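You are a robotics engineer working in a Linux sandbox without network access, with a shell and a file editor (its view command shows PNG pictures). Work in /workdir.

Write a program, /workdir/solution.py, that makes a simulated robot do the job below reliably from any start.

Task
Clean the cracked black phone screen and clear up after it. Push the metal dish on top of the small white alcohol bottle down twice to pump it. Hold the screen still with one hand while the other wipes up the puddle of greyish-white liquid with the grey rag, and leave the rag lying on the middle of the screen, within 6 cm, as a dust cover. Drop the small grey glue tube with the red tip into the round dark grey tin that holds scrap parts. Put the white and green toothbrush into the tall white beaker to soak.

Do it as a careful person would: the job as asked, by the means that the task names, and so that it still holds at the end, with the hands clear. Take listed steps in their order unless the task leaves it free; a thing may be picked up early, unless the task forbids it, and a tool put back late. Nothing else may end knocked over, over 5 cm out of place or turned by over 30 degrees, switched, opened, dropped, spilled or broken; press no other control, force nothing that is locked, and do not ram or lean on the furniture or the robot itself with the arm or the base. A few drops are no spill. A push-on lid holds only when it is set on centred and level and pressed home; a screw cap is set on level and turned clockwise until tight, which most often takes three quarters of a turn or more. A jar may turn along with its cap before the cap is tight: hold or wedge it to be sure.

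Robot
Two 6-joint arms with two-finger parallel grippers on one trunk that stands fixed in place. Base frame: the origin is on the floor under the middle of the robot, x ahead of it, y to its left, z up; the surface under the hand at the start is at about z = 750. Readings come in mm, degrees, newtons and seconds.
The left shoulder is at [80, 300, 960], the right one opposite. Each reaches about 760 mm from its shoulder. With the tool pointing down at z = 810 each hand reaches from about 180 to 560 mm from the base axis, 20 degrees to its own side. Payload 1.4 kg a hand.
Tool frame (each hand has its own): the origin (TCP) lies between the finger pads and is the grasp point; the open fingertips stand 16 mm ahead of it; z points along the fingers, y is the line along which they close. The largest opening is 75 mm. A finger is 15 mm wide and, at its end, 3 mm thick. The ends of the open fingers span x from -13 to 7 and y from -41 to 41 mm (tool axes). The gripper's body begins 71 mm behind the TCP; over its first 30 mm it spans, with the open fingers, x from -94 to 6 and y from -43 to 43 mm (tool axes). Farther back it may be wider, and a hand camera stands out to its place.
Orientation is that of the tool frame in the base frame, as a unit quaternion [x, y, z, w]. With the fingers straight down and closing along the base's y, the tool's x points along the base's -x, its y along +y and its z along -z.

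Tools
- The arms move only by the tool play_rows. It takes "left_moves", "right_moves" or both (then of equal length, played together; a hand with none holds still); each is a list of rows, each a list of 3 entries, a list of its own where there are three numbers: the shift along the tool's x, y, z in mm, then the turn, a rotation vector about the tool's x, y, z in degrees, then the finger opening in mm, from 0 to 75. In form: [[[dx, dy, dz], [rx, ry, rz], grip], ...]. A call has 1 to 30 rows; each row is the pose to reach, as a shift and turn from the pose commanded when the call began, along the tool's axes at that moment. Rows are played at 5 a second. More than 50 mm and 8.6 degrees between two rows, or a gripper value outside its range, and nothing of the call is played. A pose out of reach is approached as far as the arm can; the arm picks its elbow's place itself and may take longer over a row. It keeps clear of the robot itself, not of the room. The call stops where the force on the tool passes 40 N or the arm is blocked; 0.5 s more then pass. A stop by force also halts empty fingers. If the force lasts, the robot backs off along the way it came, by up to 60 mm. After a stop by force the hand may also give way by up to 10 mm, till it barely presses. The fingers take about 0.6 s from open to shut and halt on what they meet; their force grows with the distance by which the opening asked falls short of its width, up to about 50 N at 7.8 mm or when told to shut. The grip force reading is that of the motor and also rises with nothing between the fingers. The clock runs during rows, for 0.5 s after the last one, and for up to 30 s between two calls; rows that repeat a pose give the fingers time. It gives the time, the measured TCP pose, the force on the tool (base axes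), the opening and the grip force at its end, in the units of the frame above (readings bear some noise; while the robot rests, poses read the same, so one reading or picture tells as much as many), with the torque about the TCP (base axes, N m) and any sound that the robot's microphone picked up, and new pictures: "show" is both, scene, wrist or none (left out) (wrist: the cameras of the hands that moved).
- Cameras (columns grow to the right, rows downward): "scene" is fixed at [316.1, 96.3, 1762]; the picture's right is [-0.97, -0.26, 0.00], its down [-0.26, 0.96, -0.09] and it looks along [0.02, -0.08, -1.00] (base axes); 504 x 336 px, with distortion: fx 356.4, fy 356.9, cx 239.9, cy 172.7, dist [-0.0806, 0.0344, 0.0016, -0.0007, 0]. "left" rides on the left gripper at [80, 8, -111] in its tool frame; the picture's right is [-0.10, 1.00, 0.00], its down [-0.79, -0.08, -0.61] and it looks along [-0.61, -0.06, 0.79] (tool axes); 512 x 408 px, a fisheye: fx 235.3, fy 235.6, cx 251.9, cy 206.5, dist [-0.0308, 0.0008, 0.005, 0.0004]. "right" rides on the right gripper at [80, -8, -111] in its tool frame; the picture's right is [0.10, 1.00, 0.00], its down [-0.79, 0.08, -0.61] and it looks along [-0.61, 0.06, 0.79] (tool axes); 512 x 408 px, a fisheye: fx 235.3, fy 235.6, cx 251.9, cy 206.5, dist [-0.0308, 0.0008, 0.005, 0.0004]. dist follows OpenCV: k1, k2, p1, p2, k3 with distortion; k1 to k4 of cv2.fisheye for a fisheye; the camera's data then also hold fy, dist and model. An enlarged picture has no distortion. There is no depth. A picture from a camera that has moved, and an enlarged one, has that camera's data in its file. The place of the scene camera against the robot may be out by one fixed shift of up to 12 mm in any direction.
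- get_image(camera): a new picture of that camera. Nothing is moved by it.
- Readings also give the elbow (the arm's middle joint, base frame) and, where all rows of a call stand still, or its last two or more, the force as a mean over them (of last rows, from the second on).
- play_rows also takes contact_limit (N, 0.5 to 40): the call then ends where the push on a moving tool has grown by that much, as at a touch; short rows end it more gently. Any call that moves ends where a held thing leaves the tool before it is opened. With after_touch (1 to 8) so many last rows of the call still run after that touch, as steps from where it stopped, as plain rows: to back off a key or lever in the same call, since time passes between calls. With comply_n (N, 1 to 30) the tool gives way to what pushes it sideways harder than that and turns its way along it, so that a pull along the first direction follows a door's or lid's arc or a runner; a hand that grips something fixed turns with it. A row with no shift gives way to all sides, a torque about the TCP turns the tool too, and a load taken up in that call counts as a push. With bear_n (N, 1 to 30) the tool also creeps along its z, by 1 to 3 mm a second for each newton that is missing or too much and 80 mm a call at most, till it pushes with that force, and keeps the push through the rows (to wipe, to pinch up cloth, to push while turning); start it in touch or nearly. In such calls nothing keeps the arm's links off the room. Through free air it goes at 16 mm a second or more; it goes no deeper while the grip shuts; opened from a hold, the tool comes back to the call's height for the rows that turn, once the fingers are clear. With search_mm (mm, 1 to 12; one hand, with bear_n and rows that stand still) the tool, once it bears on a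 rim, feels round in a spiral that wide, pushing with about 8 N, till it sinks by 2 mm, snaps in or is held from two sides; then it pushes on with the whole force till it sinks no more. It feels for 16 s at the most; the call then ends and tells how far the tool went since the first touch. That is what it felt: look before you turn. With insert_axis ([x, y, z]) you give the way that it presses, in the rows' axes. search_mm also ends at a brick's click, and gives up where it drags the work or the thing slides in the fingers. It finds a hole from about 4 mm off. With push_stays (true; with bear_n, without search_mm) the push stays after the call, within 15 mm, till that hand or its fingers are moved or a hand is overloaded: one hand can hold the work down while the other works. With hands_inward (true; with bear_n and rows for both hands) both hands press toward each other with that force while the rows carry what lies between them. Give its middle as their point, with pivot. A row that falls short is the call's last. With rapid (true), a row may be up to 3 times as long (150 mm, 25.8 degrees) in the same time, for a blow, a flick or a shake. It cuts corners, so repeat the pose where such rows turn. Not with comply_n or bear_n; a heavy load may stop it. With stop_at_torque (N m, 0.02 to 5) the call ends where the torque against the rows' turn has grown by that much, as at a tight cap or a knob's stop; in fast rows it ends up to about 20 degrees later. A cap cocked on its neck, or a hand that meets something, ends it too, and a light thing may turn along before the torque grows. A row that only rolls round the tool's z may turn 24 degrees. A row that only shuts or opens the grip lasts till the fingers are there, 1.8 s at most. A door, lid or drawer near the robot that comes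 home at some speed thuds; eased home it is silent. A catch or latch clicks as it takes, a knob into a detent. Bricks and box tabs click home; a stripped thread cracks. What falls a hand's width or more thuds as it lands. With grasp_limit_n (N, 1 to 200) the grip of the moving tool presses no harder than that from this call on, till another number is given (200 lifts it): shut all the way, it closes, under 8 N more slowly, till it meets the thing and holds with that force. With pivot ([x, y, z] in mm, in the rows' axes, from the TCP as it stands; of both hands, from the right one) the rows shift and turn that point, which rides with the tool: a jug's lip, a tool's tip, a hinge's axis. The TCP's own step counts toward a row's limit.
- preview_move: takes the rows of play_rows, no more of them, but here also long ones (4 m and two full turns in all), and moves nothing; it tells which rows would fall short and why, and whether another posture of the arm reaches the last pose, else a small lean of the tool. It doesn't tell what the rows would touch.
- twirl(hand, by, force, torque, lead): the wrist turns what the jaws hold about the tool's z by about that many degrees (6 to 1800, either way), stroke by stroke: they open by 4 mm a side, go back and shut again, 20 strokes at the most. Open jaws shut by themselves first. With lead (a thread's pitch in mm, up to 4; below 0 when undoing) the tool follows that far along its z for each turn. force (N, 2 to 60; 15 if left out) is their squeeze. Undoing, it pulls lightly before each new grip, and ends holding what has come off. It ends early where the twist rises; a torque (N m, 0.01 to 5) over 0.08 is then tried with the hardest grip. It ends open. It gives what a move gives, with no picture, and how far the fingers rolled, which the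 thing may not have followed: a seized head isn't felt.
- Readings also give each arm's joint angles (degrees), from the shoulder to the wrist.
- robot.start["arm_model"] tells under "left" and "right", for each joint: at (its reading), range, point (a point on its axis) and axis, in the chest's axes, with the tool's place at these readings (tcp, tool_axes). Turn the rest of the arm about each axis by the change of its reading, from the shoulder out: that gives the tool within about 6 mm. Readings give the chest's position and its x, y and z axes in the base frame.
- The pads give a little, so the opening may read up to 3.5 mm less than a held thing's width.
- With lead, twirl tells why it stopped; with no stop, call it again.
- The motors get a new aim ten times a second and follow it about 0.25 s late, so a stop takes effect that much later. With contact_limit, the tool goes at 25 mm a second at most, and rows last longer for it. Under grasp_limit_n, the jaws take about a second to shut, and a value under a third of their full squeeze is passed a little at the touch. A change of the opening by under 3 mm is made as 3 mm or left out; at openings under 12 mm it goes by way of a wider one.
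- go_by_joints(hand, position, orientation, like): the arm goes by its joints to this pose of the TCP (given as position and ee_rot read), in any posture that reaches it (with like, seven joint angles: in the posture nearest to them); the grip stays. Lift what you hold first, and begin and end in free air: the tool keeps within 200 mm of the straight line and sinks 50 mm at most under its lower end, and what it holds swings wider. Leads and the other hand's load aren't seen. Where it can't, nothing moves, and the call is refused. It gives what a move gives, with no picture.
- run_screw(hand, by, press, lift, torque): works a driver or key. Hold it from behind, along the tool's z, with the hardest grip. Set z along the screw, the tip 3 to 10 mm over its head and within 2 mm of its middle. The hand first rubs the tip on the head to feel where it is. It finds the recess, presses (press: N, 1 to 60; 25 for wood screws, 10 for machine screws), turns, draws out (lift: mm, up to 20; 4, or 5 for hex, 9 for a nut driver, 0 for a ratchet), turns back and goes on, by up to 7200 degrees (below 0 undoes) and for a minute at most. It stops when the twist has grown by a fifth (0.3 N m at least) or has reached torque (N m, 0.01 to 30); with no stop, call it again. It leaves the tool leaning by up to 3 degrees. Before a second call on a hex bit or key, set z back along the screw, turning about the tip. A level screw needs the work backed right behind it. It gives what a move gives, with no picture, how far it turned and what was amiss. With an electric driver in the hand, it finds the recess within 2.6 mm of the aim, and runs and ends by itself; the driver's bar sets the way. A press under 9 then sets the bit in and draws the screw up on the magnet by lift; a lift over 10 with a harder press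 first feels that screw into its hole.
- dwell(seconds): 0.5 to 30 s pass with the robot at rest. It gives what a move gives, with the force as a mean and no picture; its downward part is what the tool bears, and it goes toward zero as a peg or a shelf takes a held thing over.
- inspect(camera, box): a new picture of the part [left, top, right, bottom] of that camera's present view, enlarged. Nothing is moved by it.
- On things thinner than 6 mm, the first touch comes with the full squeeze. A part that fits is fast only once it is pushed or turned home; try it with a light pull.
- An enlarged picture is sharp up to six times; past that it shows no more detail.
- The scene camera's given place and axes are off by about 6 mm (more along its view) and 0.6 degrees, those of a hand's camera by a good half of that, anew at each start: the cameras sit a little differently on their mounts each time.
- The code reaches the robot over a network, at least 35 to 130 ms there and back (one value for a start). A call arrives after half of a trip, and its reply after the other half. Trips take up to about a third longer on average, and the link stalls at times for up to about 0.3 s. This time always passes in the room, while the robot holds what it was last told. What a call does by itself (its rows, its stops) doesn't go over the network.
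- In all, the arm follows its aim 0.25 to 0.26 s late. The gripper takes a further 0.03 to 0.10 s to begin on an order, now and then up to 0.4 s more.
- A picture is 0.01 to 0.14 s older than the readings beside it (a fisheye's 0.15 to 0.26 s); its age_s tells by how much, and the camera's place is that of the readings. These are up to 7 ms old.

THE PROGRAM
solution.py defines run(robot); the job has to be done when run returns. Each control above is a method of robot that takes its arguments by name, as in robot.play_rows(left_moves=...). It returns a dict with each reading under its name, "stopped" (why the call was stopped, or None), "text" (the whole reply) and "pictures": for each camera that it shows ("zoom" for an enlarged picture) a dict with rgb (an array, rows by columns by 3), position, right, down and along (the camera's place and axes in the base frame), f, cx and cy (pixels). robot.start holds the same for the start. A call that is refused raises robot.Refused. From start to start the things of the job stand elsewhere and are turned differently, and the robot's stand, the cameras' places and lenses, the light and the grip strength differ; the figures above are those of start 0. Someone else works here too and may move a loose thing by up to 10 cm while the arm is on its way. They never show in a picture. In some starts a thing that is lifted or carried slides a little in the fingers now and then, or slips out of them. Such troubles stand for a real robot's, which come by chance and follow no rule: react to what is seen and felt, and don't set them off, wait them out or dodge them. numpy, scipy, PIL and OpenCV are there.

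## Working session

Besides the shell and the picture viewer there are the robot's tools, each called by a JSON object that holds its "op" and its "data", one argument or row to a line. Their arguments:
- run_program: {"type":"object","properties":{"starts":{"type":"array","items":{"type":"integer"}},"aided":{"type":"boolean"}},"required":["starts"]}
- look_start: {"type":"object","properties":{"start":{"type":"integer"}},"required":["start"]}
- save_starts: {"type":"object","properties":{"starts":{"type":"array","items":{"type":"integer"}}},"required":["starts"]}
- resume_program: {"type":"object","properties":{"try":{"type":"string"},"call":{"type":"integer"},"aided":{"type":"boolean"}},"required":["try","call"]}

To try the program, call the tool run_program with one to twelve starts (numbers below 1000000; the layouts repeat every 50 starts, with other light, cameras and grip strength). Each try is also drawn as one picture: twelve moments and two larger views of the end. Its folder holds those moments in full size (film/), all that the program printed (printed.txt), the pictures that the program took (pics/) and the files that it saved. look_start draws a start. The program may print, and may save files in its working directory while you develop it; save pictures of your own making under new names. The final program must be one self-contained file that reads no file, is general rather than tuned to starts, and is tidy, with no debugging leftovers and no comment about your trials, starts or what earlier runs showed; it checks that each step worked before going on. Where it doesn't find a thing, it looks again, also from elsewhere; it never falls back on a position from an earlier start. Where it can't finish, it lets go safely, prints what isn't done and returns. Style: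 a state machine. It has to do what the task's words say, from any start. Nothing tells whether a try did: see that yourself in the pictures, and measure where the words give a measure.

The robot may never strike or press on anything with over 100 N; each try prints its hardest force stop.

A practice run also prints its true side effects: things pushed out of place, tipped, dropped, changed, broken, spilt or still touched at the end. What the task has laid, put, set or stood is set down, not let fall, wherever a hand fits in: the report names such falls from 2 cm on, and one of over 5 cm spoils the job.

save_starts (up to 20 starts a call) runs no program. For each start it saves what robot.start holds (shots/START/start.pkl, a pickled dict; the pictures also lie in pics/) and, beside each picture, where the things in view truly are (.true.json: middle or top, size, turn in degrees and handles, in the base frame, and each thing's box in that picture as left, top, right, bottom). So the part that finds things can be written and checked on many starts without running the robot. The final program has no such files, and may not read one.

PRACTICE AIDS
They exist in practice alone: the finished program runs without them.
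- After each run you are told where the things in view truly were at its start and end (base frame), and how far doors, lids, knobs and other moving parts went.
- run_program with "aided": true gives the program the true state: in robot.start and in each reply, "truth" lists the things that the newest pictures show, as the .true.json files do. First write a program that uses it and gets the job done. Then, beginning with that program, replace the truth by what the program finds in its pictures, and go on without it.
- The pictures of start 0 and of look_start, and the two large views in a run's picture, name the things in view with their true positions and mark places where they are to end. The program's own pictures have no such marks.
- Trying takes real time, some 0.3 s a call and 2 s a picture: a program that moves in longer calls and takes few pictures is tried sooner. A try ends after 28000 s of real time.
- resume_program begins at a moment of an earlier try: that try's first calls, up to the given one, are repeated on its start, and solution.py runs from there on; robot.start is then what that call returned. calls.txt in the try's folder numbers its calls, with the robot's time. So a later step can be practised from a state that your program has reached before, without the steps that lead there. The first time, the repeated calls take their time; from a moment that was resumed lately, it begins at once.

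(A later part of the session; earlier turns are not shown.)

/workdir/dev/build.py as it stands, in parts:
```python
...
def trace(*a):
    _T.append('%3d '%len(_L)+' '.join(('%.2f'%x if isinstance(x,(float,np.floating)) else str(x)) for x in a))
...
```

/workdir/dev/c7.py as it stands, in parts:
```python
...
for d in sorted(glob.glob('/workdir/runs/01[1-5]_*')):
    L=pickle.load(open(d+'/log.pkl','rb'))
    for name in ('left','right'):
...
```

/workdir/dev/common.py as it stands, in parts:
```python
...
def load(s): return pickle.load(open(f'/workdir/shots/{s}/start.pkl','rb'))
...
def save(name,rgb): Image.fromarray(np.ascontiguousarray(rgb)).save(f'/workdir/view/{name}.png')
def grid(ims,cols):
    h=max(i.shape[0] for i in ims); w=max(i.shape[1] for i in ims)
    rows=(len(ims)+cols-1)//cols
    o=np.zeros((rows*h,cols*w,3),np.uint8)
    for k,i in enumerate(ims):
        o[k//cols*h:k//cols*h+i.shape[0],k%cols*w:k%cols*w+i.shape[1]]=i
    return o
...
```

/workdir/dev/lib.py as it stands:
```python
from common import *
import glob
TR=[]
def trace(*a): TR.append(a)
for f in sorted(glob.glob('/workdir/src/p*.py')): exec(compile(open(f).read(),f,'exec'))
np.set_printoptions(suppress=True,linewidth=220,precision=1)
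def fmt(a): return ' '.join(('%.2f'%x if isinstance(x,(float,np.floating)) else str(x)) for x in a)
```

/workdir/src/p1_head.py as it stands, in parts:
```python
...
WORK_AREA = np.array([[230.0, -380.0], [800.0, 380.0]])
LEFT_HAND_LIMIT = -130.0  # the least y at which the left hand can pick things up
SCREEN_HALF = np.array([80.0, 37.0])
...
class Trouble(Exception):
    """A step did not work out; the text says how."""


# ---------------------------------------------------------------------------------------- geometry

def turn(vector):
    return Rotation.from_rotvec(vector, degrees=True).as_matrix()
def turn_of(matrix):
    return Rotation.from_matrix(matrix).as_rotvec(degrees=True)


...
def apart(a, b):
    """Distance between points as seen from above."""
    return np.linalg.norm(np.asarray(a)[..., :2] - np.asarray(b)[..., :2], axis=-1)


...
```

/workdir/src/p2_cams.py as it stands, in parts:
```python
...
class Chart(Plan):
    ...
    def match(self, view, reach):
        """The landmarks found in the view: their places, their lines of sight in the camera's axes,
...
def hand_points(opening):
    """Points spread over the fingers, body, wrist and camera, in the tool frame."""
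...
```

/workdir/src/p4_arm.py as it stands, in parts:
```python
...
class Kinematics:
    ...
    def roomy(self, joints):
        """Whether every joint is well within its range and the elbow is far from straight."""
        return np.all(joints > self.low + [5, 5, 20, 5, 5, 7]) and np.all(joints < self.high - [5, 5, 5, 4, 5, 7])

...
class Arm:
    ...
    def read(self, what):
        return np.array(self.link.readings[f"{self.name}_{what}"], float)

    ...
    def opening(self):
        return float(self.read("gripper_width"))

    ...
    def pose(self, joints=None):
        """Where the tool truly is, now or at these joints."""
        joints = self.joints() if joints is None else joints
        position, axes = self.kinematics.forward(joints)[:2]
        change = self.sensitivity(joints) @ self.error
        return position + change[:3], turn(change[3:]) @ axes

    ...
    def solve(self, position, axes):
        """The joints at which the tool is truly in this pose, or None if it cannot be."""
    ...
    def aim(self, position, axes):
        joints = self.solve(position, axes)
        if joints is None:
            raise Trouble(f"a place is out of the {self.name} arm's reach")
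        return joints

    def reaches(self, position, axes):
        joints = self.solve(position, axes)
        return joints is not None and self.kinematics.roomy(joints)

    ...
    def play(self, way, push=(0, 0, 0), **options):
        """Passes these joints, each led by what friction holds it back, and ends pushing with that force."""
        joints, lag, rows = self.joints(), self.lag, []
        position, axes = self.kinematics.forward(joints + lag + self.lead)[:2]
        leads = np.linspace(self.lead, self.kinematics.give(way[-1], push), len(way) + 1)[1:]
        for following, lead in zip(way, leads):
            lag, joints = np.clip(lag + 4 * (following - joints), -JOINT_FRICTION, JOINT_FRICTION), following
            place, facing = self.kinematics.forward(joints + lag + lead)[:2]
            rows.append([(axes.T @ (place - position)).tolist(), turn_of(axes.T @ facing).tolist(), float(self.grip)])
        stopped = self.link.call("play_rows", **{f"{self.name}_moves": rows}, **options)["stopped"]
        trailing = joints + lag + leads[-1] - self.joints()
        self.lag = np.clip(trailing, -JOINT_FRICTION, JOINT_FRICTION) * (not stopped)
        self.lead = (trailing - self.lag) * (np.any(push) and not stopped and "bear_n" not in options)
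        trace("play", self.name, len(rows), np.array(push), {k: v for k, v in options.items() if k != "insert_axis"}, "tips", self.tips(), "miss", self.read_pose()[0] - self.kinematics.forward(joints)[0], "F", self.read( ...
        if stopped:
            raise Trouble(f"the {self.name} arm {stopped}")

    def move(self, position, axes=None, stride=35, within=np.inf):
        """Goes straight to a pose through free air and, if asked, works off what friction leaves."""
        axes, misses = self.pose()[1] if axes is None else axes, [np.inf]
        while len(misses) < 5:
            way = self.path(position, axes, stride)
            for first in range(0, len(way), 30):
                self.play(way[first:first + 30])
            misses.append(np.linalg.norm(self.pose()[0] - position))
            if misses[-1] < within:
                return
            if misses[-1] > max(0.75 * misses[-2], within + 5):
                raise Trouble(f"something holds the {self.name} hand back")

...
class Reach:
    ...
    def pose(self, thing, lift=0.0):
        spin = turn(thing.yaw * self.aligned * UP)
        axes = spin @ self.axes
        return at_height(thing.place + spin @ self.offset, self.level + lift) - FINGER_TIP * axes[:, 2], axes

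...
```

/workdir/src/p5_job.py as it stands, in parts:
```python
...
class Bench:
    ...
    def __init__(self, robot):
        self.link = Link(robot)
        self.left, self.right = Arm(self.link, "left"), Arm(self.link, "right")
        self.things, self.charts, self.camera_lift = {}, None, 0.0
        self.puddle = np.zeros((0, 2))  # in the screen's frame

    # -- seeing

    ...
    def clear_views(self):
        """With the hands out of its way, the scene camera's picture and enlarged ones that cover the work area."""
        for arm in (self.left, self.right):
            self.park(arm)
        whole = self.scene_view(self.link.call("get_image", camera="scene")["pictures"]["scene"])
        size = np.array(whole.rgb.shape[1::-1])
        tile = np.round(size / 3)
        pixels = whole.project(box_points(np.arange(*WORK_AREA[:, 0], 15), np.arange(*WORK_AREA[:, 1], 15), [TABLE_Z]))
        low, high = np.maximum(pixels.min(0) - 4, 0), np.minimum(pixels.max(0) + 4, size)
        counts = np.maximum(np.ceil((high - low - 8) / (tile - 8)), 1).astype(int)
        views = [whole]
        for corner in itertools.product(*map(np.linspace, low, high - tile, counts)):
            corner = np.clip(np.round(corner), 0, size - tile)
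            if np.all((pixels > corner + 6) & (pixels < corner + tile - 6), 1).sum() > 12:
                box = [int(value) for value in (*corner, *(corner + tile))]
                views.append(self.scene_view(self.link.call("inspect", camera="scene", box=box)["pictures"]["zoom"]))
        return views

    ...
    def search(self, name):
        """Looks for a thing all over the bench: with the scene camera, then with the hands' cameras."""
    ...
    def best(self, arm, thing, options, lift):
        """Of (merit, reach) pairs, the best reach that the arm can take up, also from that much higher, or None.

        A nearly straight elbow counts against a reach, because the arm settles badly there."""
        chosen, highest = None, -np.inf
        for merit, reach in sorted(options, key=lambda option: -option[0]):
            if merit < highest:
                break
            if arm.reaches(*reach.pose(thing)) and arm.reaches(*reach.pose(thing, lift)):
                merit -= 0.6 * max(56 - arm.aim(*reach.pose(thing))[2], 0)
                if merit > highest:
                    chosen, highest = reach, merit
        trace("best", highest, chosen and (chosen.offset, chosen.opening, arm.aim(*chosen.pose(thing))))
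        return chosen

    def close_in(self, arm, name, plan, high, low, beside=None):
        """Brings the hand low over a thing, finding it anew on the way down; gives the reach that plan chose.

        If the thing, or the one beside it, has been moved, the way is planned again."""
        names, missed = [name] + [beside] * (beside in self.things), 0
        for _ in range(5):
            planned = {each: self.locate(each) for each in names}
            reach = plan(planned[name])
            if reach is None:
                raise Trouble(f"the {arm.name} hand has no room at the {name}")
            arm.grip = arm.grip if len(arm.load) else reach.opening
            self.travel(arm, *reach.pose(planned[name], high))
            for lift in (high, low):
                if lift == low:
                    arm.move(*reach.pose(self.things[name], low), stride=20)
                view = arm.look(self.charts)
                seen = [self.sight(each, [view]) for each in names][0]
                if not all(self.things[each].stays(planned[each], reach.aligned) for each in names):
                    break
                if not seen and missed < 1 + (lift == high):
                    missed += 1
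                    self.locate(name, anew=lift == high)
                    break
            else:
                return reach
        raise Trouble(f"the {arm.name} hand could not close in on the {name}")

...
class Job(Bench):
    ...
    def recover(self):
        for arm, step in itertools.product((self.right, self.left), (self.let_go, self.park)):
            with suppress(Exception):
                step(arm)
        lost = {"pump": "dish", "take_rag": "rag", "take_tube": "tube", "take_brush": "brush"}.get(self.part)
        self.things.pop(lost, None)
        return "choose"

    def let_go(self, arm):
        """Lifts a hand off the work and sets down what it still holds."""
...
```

```bash
cd /workdir; python3 - <<'E'
def sub(f,a,b):
    s=open(f).read(); assert s.count(a)==1,(f,a[:50],s.count(a)); open(f,'w').write(s.replace(a,b))
sub('src/p1_head.py','LEFT_HAND_LIMIT =','BODY_FRONT = 170.0  # the least x at which a hand is clear of the robot\'s own body\nLEFT_HAND_LIMIT =')
sub('src/p1_head.py','''the text says how."""
''','''the text says how."""


class Hindered(Trouble):
    """A hand did not get where it was sent."""
''')
f='src/p4_arm.py'
sub(f,'''        joints = self.solve(position, axes)
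        return joints is not None and self.kinematics.roomy(joints)''','''        if position[0] + np.min(hand_points(0) @ axes[0]) < BODY_FRONT:
            return False
        joints = self.solve(position, axes)
        return joints is not None and self.kinematics.roomy(joints)''')
sub(f,'raise Trouble(f"something holds','raise Hindered(f"something holds')
sub(f,'''        if stopped:
            raise Trouble(f"the {self.name} arm {stopped}")''','''        if stopped:
            dropped = len(self.load) and self.opening() < 1.5
            raise (Trouble if dropped else Hindered)(f"the {self.name} arm {stopped}")''')
f='src/p5_job.py'
sub(f,'''        self.puddle = np.zeros((0, 2))  # in the screen's frame
''','''        self.puddle = np.zeros((0, 2))  # in the screen's frame
        self.aimed, self.shunned = None, []  # the pose last closed in on, and those at which a hand was hindered
''')
sub(f,'''        A nearly straight elbow counts against a reach, because the arm settles badly there."""''','''        A nearly straight elbow counts against a reach, because the arm settles badly there; so does being
        like one that was hindered before."""''')
sub(f,'''            if arm.reaches(*reach.pose(thing)) and arm.reaches(*reach.pose(thing, lift)):
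                merit -= 0.6 * max(56 - arm.aim(*reach.pose(thing))[2], 0)
''','''            position, axes = reach.pose(thing)
            if arm.reaches(position, axes) and arm.reaches(*reach.pose(thing, lift)):
                merit -= 0.6 * max(56 - arm.aim(position, axes)[2], 0)
                merit -= 15 * sum(apart(position, place) < 30 and np.linalg.norm(turn_of(axes @ facing.T)) < 12
                                  for place, facing in self.shunned)
''')
sub(f,'''            arm.grip = arm.grip if len(arm.load) else reach.opening
''','''            self.aimed = reach.pose(planned[name])
            arm.grip = arm.grip if len(arm.load) else reach.opening
''')
sub(f,'''        self.things.pop(lost, None)
''','''        self.things.pop(lost, None)
        if isinstance(self.trouble, Hindered) and self.aimed:
            self.shunned.append(self.aimed)
''')
E
cd dev; python3 build.py dev; cat > jumps.py <<'E'
import re,glob,sys,numpy as np
for d in sorted(glob.glob('/workdir/runs/'+sys.argv[1]+'_*')):
    last={}; out=[]; ws=[]; st=''
    for l in open(d+'/trace.txt'):
        m=re.match(r' *(\d+) STATE (\w+)',l)
        if m: st=m[2]
        m=re.match(r' *(\d+) spot (\w+) (None|Thing\(place=array\(\[([^\]]*)\])',l)
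        if m:
            if m[3]=='None': out.append(f'{m[1]}:{m[2]}?'); continue
            p=np.array(eval('['+m[4]+']'))
            if m[2] in last and np.linalg.norm(p-last[m[2]])>10 and not (m[2]=='rag' and st=='lay_rag') and not (m[2]=='brush' and last.get('turned')): out.append(f'{m[1]}:{m[2]}+{np.linalg.norm(p-last[m[2]]):.0f}')
            last[m[2]]=p
            if m[2]=='brush': last['turned']=0
        if 'lay at' in l: last['turned']=1
        m=re.match(r' *(\d+) play (\w+) .* w ([0-9.]+) ',l)
        if m and 1<float(m[3])<21.5 and (not ws or abs(ws[-1]-float(m[3]))>.45): ws.append(float(m[3]))
    print(d[-11:],' '.join(out),ws)
E
python3 jumps.py '01[2-5]'
```

```text
/012_start1  [8.6, 6.2, 18.2, 13.2]
012_start10  [8.9, 6.3, 18.3, 14.5, 18.4]
012_start12 77:tin? 77:tin? [8.0, 6.5, 17.4, 13.2, 18.5]
/012_start2  [8.6, 6.1, 18.4, 13.0]
/012_start3 69:tin? 69:tin? 71:tin? 71:tin? [8.5, 6.2, 18.2, 12.6]
/012_start9  [8.7, 6.2, 18.2, 12.9, 18.5]
/013_start1  [9.0, 8.4, 6.2, 18.2, 13.2, 18.4]
013_start13 49:dish+11 140:beaker+13 [8.2, 6.6, 18.3, 14.0, 18.3]
/013_start4  [8.4, 6.8, 17.6, 12.8, 18.4]
/013_start5  [8.6, 6.1, 18.4, 12.6, 18.4]
014_start13  [8.2, 6.6, 18.3, 12.9, 18.3]
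014_start15 75:tin? 75:tin? [8.6, 6.1, 18.4, 13.3, 18.4]
014_start22 105:tube? 107:tube? 109:tube? 111:tube? 114:tube? 116:tube? 118:tube? 129:tube? 131:tube? 133:tube? 135:tube? 138:tube? 140:tube? 142:tube? 153:tube? 155:tube? 157:tube? 159:tube? 162:tube? 164:tube? 166:tube? [8.7, 6.8, 17.7, 13.3, 18.6]
014_start25  [8.7, 6.1, 18.3, 12.8, 18.6]
014_start56 15:dish+98 25:dish+99 30:dish+97 40:dish+99 45:dish+99 55:dish+100 60:dish+97 [8.2, 5.9, 18.2, 13.5, 18.5]
014_start57  [8.4, 6.4, 17.6, 12.4, 18.4]
015_start56  [8.2, 6.6, 17.5, 13.5, 18.5]
015_start58  [8.7, 6.3, 18.3, 13.2, 18.6]
015_start61  [8.5, 6.4, 18.5, 13.2, 18.5]
015_start64  [8.4, 6.7, 17.8, 12.8, 18.5]
015_start66  [8.4, 13.3, 18.5]
015_start67  [8.2, 6.8, 17.8, 13.0, 18.5]
```

```bash
cd /workdir/dev; cat > c8.py <<'E'
from lib import *
import re
ims=[]
for d in sorted(glob.glob('/workdir/runs/01[3-5]_*')):
    T=open(d+'/trace.txt').read(); m=re.search(r'(\d+) STATE soak_brush',T)
    L=pickle.load(open(d+'/log.pkl','rb'))
    i=[i for i in range(int(m[1]),len(L)) if L[i][0]=='get_image'][0]
    im=L[i][2]['pictures']['right']['rgb'][:230,215:295].copy(); cv2.putText(im,d.split('start')[1],(3,224),0,.5,(255,255,0),1); ims.append(im)
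save('g1',grid(ims,16))
E
python3 c8.py
```

```text
(no output)
```

View /workdir/view/g1.png

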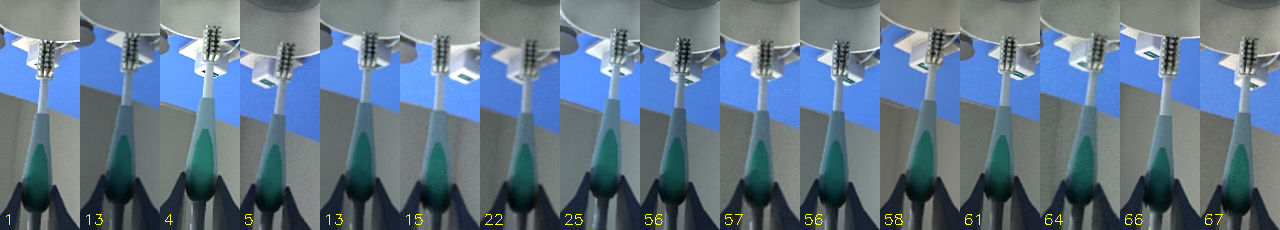

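```bash
cd /workdir; wc -l src/*.py solution.py; cat src/p1_head.py src/p2_cams.py
```

```text
   104 src/p1_head.py
   289 src/p2_cams.py
   255 src/p3_find.py
   287 src/p4_arm.py
   597 src/p5_job.py
  1551 solution.py
  3083 total
"""Cleans the cracked phone screen and clears up after it.

The scene camera gives a chart of the bench. Each hand camera is calibrated on its own fingers and
matched against that chart, which tells where the fingers truly are. Every thing is found again from
close by before it is touched, and every step is checked before the state machine (Job) goes on.
Lengths are in mm, angles in degrees, forces in N.
"""
import itertools
from collections import Counter
from contextlib import suppress
from dataclasses import dataclass
from functools import lru_cache

import cv2
import numpy as np
from scipy import ndimage
from scipy.optimize import least_squares, minimize
from scipy.spatial.transform import Rotation

TABLE_Z, MAT_Z, SCREEN_Z = 750.0, 753.0, 755.0
BENCH = np.array([[170.0, -450.0], [860.0, 450.0]])
WORK_AREA = np.array([[230.0, -380.0], [800.0, 380.0]])
BODY_FRONT = 170.0  # the least x at which a hand is clear of the robot's own body
LEFT_HAND_LIMIT = -130.0  # the least y at which the left hand can pick things up
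SCREEN_HALF = np.array([80.0, 37.0])
TIN_RADIUS, TIN_HEIGHT = 39.5, 35.0
BEAKER_RADIUS, BEAKER_TOP, BEAKER_FLOOR = 47.0, 866.0, 760.0
DISH_RADIUS, DISH_TOP, DISH_STROKE, BOTTLE_RADIUS = 24.0, 845.0, 7.0, 34.0
BRUSH_HALF, BRUSH_Z = 67.5, 762.0
FINGER_TIP = 16.0
JOINT_FRICTION = np.array([0.2, 0.7, 0.5, 0.4, 0.3, 0.35])  # by how much a joint trails its command
JOINT_STIFFNESS = np.array([80.0, 80.0, 80.0, 10.0, 10.0, 10.0])  # N m per radian
UP, NOTHING = np.array([0.0, 0.0, 1.0]), np.zeros((0, 3))


class Trouble(Exception):
    """A step did not work out; the text says how."""


class Hindered(Trouble):
    """A hand did not get where it was sent."""


# ---------------------------------------------------------------------------------------- geometry

def turn(vector):
    return Rotation.from_rotvec(vector, degrees=True).as_matrix()


def turn_of(matrix):
    return Rotation.from_matrix(matrix).as_rotvec(degrees=True)


def heading(yaw):
    return np.array([np.cos(np.radians(yaw)), np.sin(np.radians(yaw)), 0.0])


def yaw_of(vector):
    return np.degrees(np.arctan2(vector[1], vector[0]))


def at_height(point, z):
    return np.array([point[0], point[1], z], float)


def apart(a, b):
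    """Distance between points as seen from above."""
    return np.linalg.norm(np.asarray(a)[..., :2] - np.asarray(b)[..., :2], axis=-1)


def attitude(yaw, tilt=0.0, lean=0.0, roll=0.0):
    """Tool axes: fingers down and the camera behind them as seen along yaw; tilt swings the fingers
    forward, lean swings them to the left, roll turns the hand about them."""
    swing = turn(yaw * UP) @ turn([0, -tilt, 0]) @ turn([lean, 0, 0])
    return swing @ np.diag([-1.0, 1.0, -1.0]) @ turn(roll * UP)


def circle(centre, radius, count=36):
    return np.asarray(centre) + radius * np.array([heading(a) for a in np.arange(count) * 360 / count])


@dataclass
class Thing:
    """Where a thing was seen; yaw is the way its length (or its tip) points."""
    place: np.ndarray
    yaw: float = 0.0
    size: tuple = (0.0, 0.0)

    def point(self, along, across=0.0):
        return self.place + along * heading(self.yaw) + across * heading(self.yaw + 90)

    def corners(self, half_length, half_width, heights):
        return np.array([at_height(self.point(a * half_length, b * half_width), z)
                         for a in (-1, 1) for b in (-1, 1) for z in heights])

    def local(self, points):
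        return (np.asarray(points) - self.place) @ np.array([heading(self.yaw), heading(self.yaw + 90)]).T

    def stays(self, before, in_yaw=False):
        """Whether it is where it was seen before, as far as two sightings agree."""
        turned = heading(self.yaw) @ heading(before.yaw) < np.cos(np.radians(15))
        return apart(self.place, before.place) < 14 and not (in_yaw and turned)


# ----------------------------------------------------------------------------------------- cameras

class View:
    """A picture together with the camera that took it."""

    def __init__(self, picture):
        self.rgb = np.ascontiguousarray(picture["rgb"])
        self.position = np.array(picture["position"], float)
        axes = np.array([picture["right"], picture["down"], picture["along"]], float).T
        self.axes = Rotation.from_matrix(axes).as_matrix()
        self.focal = np.array([picture["f"], picture.get("fy", picture["f"])], float)
        self.centre = np.array([picture["cx"], picture["cy"]], float)
        self.model, self.dist = picture.get("model"), picture.get("dist")
        self.usable = np.ones(self.rgb.shape[:2], np.uint8)

    def through_lens(self, x, y, z):
        k = self.dist
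        if self.model == "fisheye":
            r = np.hypot(x, y) + 1e-9
            angle = np.arctan2(r, z)
            s = angle * angle
            gain = angle * (1 + s * (k[0] + s * (k[1] + s * (k[2] + s * k[3])))) / r
            return x * gain, y * gain
        u, v = x / np.maximum(z, 1e-3), y / np.maximum(z, 1e-3)
        if self.model is None:
            return u, v
        s = np.minimum(u * u + v * v, 2.0)
        gain = 1 + s * (k[0] + s * (k[1] + s * k[4]))
        return (u * gain + 2 * k[2] * u * v + k[3] * (s + 2 * u * u),
                v * gain + 2 * k[3] * u * v + k[2] * (s + 2 * v * v))

    def project(self, points):
        x, y, z = np.moveaxis((np.asarray(points, float) - self.position) @ self.axes, -1, 0)
        return np.clip(np.stack(self.through_lens(x, y, z), -1) * self.focal + self.centre, -3000, 3000)

    def onto(self, points, z):
        """Where the lines of sight through these points meet the level z."""
        ray = np.asarray(points, float) - self.position
        return self.position + ray * ((z - self.position[2]) / np.minimum(ray[..., 2], -1e-3))[..., None]

    def sample(self, points):
        """Colours at a grid of points, and which of the points are in sight."""
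        pixels = self.project(points).astype(np.float32)
        rgb = cv2.remap(self.rgb, pixels, None, cv2.INTER_LINEAR, borderMode=cv2.BORDER_REPLICATE)
        return rgb, cv2.remap(self.usable, pixels, None, cv2.INTER_NEAREST) > 0

    def hide(self, corners, border=0):
        """Marks whatever lies behind the convex body with these corners as out of sight."""
        hull = cv2.convexHull(self.project(corners).astype(np.int32))
        cv2.fillConvexPoly(self.usable, hull, 0)
        cv2.polylines(self.usable, [hull], True, 0, 2 * border + 1)


def ramp(value, low, high):
    return np.clip((value - low) / (high - low), 0, 1)


class Colours:
    """How much each pixel belongs to the colours that matter on this bench (0 to 1)."""

    def __init__(self, rgb, seen):
        hue, colour, light = np.moveaxis(cv2.cvtColor(rgb.astype(np.float32) / 255, cv2.COLOR_RGB2HSV), -1, 0)
        bluish = ramp(hue, 180, 188) * ramp(hue, 240, 232) * ramp(colour, 0.33, 0.48)
        lit = light[seen & (bluish > 0.9) & (light > 0.2)]
        self.light = light = light / (np.percentile(lit, 70) if lit.size > 50 else 0.8)
        self.ground = bluish * ramp(light, 0.2, 0.32)
        self.mat = self.ground * ramp(hue, 210, 205)
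        self.dark = ramp(light, 0.42, 0.26)
        self.pale = ramp(colour, 0.42, 0.28) * ramp(light, 0.22, 0.36)
        self.green = ramp(hue, 125, 140) * ramp(hue, 184, 174) * ramp(colour, 0.22, 0.36) * ramp(light, 0.2, 0.35)
        self.red = ramp(np.abs((hue + 178) % 360 - 180), 25, 16) * ramp(colour, 0.3, 0.5) * ramp(light, 0.12, 0.24)
        self.other = 1 - self.ground
        self.brush = np.maximum(ramp(colour, 0.55, 0.38) * ramp(light, 0.35, 0.55), self.green)


class Plan:
    """The views laid on a level plane and seen from straight above: rows run along x, columns along y."""

    def __init__(self, views, area, z, step, hidden=()):
        self.eye, self.area, self.z, self.step = views[0], np.asarray(area, float), z, step
        x, y = np.meshgrid(np.arange(*self.area[:, 0], step), np.arange(*self.area[:, 1], step), indexing="ij")
        self.points = np.stack([x, y, np.full_like(x, z)], -1)
        self.rgb = np.zeros(x.shape + (3,), np.uint8)
        self.seen = np.zeros(x.shape, bool)
        for view in views:
            rgb, seen = view.sample(self.points)
            self.rgb[seen] = rgb[seen]
            self.seen |= seen
        sight = self.eye.position - self.points
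        self.seen &= sight[..., 2] > 0.3 * np.linalg.norm(sight, axis=-1)
        for corners in hidden:
            self.seen &= ~self.behind(corners)
        self.colours = Colours(self.rgb, self.seen)

    def place(self, cells):
        cells = np.asarray(cells, float)
        return np.concatenate([self.area[0] + cells * self.step, np.full(cells.shape[:-1] + (1,), self.z)], -1)

    def cell(self, points):
        """Row and column at which these points show, whatever their height."""
        return (self.eye.onto(points, self.z)[..., :2] - self.area[0]) / self.step

    def read(self, image, points):
        return ndimage.map_coordinates(image, np.moveaxis(self.cell(points), -1, 0), order=1, output=float)

    def share(self, image, points):
        """Mean of the image over those of the points that are in sight."""
        seen = self.read(self.seen.astype(np.uint8), points)
        return np.sum(self.read(image, points) * seen) / max(seen.sum(), 1.0)

    def behind(self, corners):
        """The cells that a convex body with these corners covers."""
        mask = np.zeros(self.seen.shape, np.uint8)
        cells = np.clip(self.cell(corners), -1e4, 1e4)
        return cv2.fillConvexPoly(mask, cv2.convexHull(cells[:, ::-1].astype(np.int32)), 1) > 0

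    def texture(self, blur=1.0):
        """Log colours, which a change of exposure or colour cast only shifts."""
        return cv2.GaussianBlur(np.log(self.rgb.astype(np.float32) + 25), (0, 0), blur)


class Chart(Plan):
    """A plan of the whole bench with flat landmarks that a hand camera can find again."""

    def __init__(self, views, step, half, spacing, tall):
        super().__init__(views, BENCH, MAT_Z, step, tall)
        self.half, self.image = half, self.texture()
        patch = (2 * half + 1, 2 * half + 1)
        ground, mat = cv2.blur(self.colours.ground, patch), cv2.blur(self.colours.mat, patch)
        corner = sum(cv2.cornerMinEigenVal(self.image[..., c], half, 3) for c in range(3))
        corner *= cv2.erode(self.seen.astype(np.uint8), np.ones(patch, np.uint8), borderValue=0) * (ground > 0.15)
        self.landmarks = []
        for i, j in itertools.product(*(range(0, size - spacing, spacing) for size in corner.shape)):
            a, b = np.unravel_index(np.argmax(corner[i:i + spacing, j:j + spacing]), (spacing, spacing))
            cell = i + a, j + b
            if corner[cell] > 4e-5:
                level = (MAT_Z if mat[cell] > 0.4 * ground[cell] else TABLE_Z) + 0.5
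                self.landmarks.append((*cell, self.eye.onto(self.place(cell), level)))

    def match(self, view, reach):
        """The landmarks found in the view: their places, their lines of sight in the camera's axes,
        and a weight for each that counts little along an edge or at a glancing angle."""
        plan = Plan([view], self.area, self.z, self.step)
        image, half = plan.texture(), self.half
        whole = cv2.erode(plan.seen.astype(np.uint8), np.ones((2 * half + 1,) * 2, np.uint8), borderValue=0) > 0
        found = []
        for i, j, place in self.landmarks:
            top, left = max(i - half - reach, 0), max(j - half - reach, 0)
            window = image[top:i + half + reach + 1, left:j + half + reach + 1]
            allowed = whole[top + half:top + window.shape[0] - half, left + half:left + window.shape[1] - half]
            if allowed.mean() < 0.4:
                continue
            patch = self.image[i - half:i + half + 1, j - half:j + half + 1]
            score = cv2.matchTemplate(window, patch, cv2.TM_CCOEFF_NORMED)
            a, b = np.unravel_index(np.argmax(np.where(allowed, score, -1)), score.shape)
            peak = peak_shape(score, a, b) if score[a, b] > 0.6 else None
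            if peak is not None:
                sight = plan.place(np.array([top + half + a, left + half + b]) + peak[0]) - view.position
                trust = np.clip(-200 * sight[2] / (sight @ sight), 0.15, 1)
                found.append((place, sight @ view.axes, peak[1] * trust))
        return [np.array(column) for column in zip(*found)] if len(found) >= 10 else None


def peak_shape(score, a, b):
    """The offset of a peak from its cell and its sharpness by direction, or None if it is no true peak."""
    if not (0 < a < score.shape[0] - 1 and 0 < b < score.shape[1] - 1):
        return None
    s = score[a - 1:a + 2, b - 1:b + 2].astype(float)
    cross = (s[0, 2] + s[2, 0] - s[0, 0] - s[2, 2]) / 4
    curve = np.array([[2 * s[1, 1] - s[0, 1] - s[2, 1], cross], [cross, 2 * s[1, 1] - s[1, 0] - s[1, 2]]])
    strength, ways = np.linalg.eigh(curve)
    if strength[0] <= 1e-4:
        return None
    offset = np.linalg.solve(curve, [(s[2, 1] - s[0, 1]) / 2, (s[1, 2] - s[1, 0]) / 2])
    return (offset, ways * np.sqrt(strength / strength[1]) @ ways.T) if np.abs(offset).max() < 1.5 else None


def register(charts, view, pivot, expected):
    """Shifts and turns the view about the pivot till it agrees with the charts.

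    expected is the covariance of that change. Gives the change and its remaining covariance, or None."""
    position, axes = view.position, view.axes
    prior, change = np.linalg.inv(expected), np.zeros(6)

    def posed(change):
        return pivot + change[:3] + turn(change[3:]) @ (position - pivot), turn(change[3:]) @ axes

    def misses(change):
        eye, looking = posed(change)
        rays = sights @ looking.T
        hits = eye + rays * ((places[:, 2] - eye[2]) / np.minimum(rays[:, 2], -1))[:, None]
        return np.einsum("nij,nj->ni", weights, (hits - places)[:, :2])

    stages = [(charts[0], 20, (10, 5, 3)), (charts[0], 6, (3, 1.5)), (charts[1], 5, (1.2, 0.7))]
    for chart, reach, tolerances in stages[0 if np.trace(expected[:3, :3]) > 40 else 1:]:
        matches = chart.match(view, reach)
        if matches is None:
            break
        places, sights, weights = matches
        for tolerance in np.repeat(tolerances, 5):
            miss = misses(change)
            keep = (0.5 / tolerance / (1 + np.sum(miss ** 2, 1) / tolerance ** 2))[:, None]
            slope = np.stack([((misses(change + d) - miss) * keep).ravel() * 10 for d in np.eye(6) / 10], 1)
            normal = slope.T @ slope + prior
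            change = change - np.linalg.solve(normal, slope.T @ (miss * keep).ravel() + prior @ change)
        view.position, view.axes = posed(change)
    else:
        agreeing = np.linalg.norm(misses(change), axis=1) < 1.0
        if agreeing.sum() >= 30 and agreeing.mean() > 0.45 and change @ prior @ change < 60:
            return change, np.linalg.inv(normal)
    view.position, view.axes = position, axes
    return None


# ------------------------------------------------------------------------------------ the hand's shape

def finger_corners(opening, side):
    """Corners of one wedge-shaped finger in the tool frame."""
    corners = [(7, 0, 16), (7, 3, 16), (-8, 0, 16), (-8, 3, 16), (7, 27, -57), (7, 27, -72), (7, 0, -72),
               (-70, 0, -55), (-70, 27, -57)]
    return np.array([(x, side * (y + opening / 2), z) for x, y, z in corners], float)


def box_points(xs, ys, zs):
    return np.array(list(itertools.product(xs, ys, zs)), float)


@lru_cache(maxsize=64)
def hand_points(opening):
    """Points spread over the fingers, body, wrist and camera, in the tool frame."""
    points = []
    for z in (16, 5, -10, -25, -40, -55, -70):
        back, thick = np.interp(-z, [-16, 39, 55], [-8, -57, -94]), np.interp(-z, [-16, 10, 55], [3, 7, 27])
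        points.append(box_points(np.linspace(back, 7, 5), np.outer([-1, 1], [opening / 2, opening / 2 + thick]).ravel(), [z]))
    points.append(box_points(np.linspace(-94, 6, 5), np.linspace(-45, 45, 5), [-71, -100]))
    points += [circle([-44, 0, z], 33, 12) for z in (-125, -155, -185)]
    points += [box_points([10, 30, 50], [-14, 14], [-113]), box_points([70, 87, 104], [-21, 0, 21], [-101, -118, -135])]
    return np.concatenate(points)


def finger_edges(opening):
    """Points on the fingers' outline in the tool frame, with the outline's direction and its outward side."""
    z = np.array([14, 11, 7, 3, -1, -5, -10, -15, -20, -25, -30, -35, -40.0])
    outer = np.stack([0 * z + 6.5, np.interp(-z, [-14, -11, 10, 15, 40], [2.6, 3.2, 6.9, 8.55, 18.95]), z], 1)
    z = np.array([12, 8, 4, 0, -5, -10, -15, -20, -25, -30.0])
    inner = np.stack([-8 - 0.89 * (FINGER_TIP - z), np.interp(-z, [-4, 30], [0.76, 2.65]), z], 1)
    points = np.r_[outer, inner, [[5.8, 1.5, FINGER_TIP]]] + [0, opening / 2, 0]
    along = np.r_[np.gradient(outer, axis=0), np.gradient(inner, axis=0), [[0, 1, 0]]]
    outward = np.array([[0, 1, 0]] * len(outer) + [[0, -1, 0]] * len(inner) + [[1, 0, 0]])
    return [np.r_[part, part * [1, -1, 1]] for part in (points, along, outward)]


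def fit_mount(picture, position, axes, opening):
    """The hand camera's true place and axes in the tool frame, from the outline of the open fingers,
    and the share of that outline which agrees."""
    view = View(picture)
    given = (view.position - position) @ axes, axes.T @ view.axes
    light = cv2.GaussianBlur(view.rgb.max(2).astype(np.float32), (0, 0), 0.7)
    points, along, outward = finger_edges(opening)

    def pixels(change, points):
        view.position, view.axes = given[0] + change[:3], turn(change[3:]) @ given[1]
        return view.project(points)

    def brightness(at):
        return ndimage.map_coordinates(light, [at[..., 1], at[..., 0]], order=1)

    def misses(change):
        return np.r_[np.sum((pixels(change, points) - edge) * normal, 1) * clear / 0.3, change / spread]

    change, spread = np.zeros(6), np.repeat([3.5, 0.35], 3)
    shifts = np.mgrid[-22:23, -22:23].reshape(2, -1).T[:, None]
    contrast = (brightness(pixels(change, points + 1.5 * outward) + shifts)
                - brightness(pixels(change, points - 1.5 * outward) + shifts))
    best = shifts[np.argmax(np.clip(contrast, -60, 60).sum(1)), 0]
    change[:3] = -given[1][:, :2] @ best * np.linalg.norm(given[0]) / view.focal[0]
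    for reach in (5, 4, 3, 2):
        at = pixels(change, points)
        normal = (pixels(change, points + 0.01 * along) - at)[:, ::-1] * [1, -1]
        normal *= np.sign(np.sum(normal * (pixels(change, points + 0.01 * outward) - at), 1))[:, None]
        normal /= np.linalg.norm(normal, axis=1)[:, None]
        line = at[:, None] + np.arange(-reach, reach, 0.1)[:, None] * normal[:, None]
        rise = ndimage.gaussian_filter1d(brightness(line + normal[:, None]) - brightness(line - normal[:, None]), 4)
        edge, clear = line[np.arange(len(line)), rise.argmax(1)], rise.max(1) > 15
        change = least_squares(misses, change, loss="soft_l1").x
    agreeing = np.mean(clear & (np.abs(misses(change)[:-6]) < 1.5))
    return given[0] + change[:3], turn(change[3:]) @ given[1], agreeing
```

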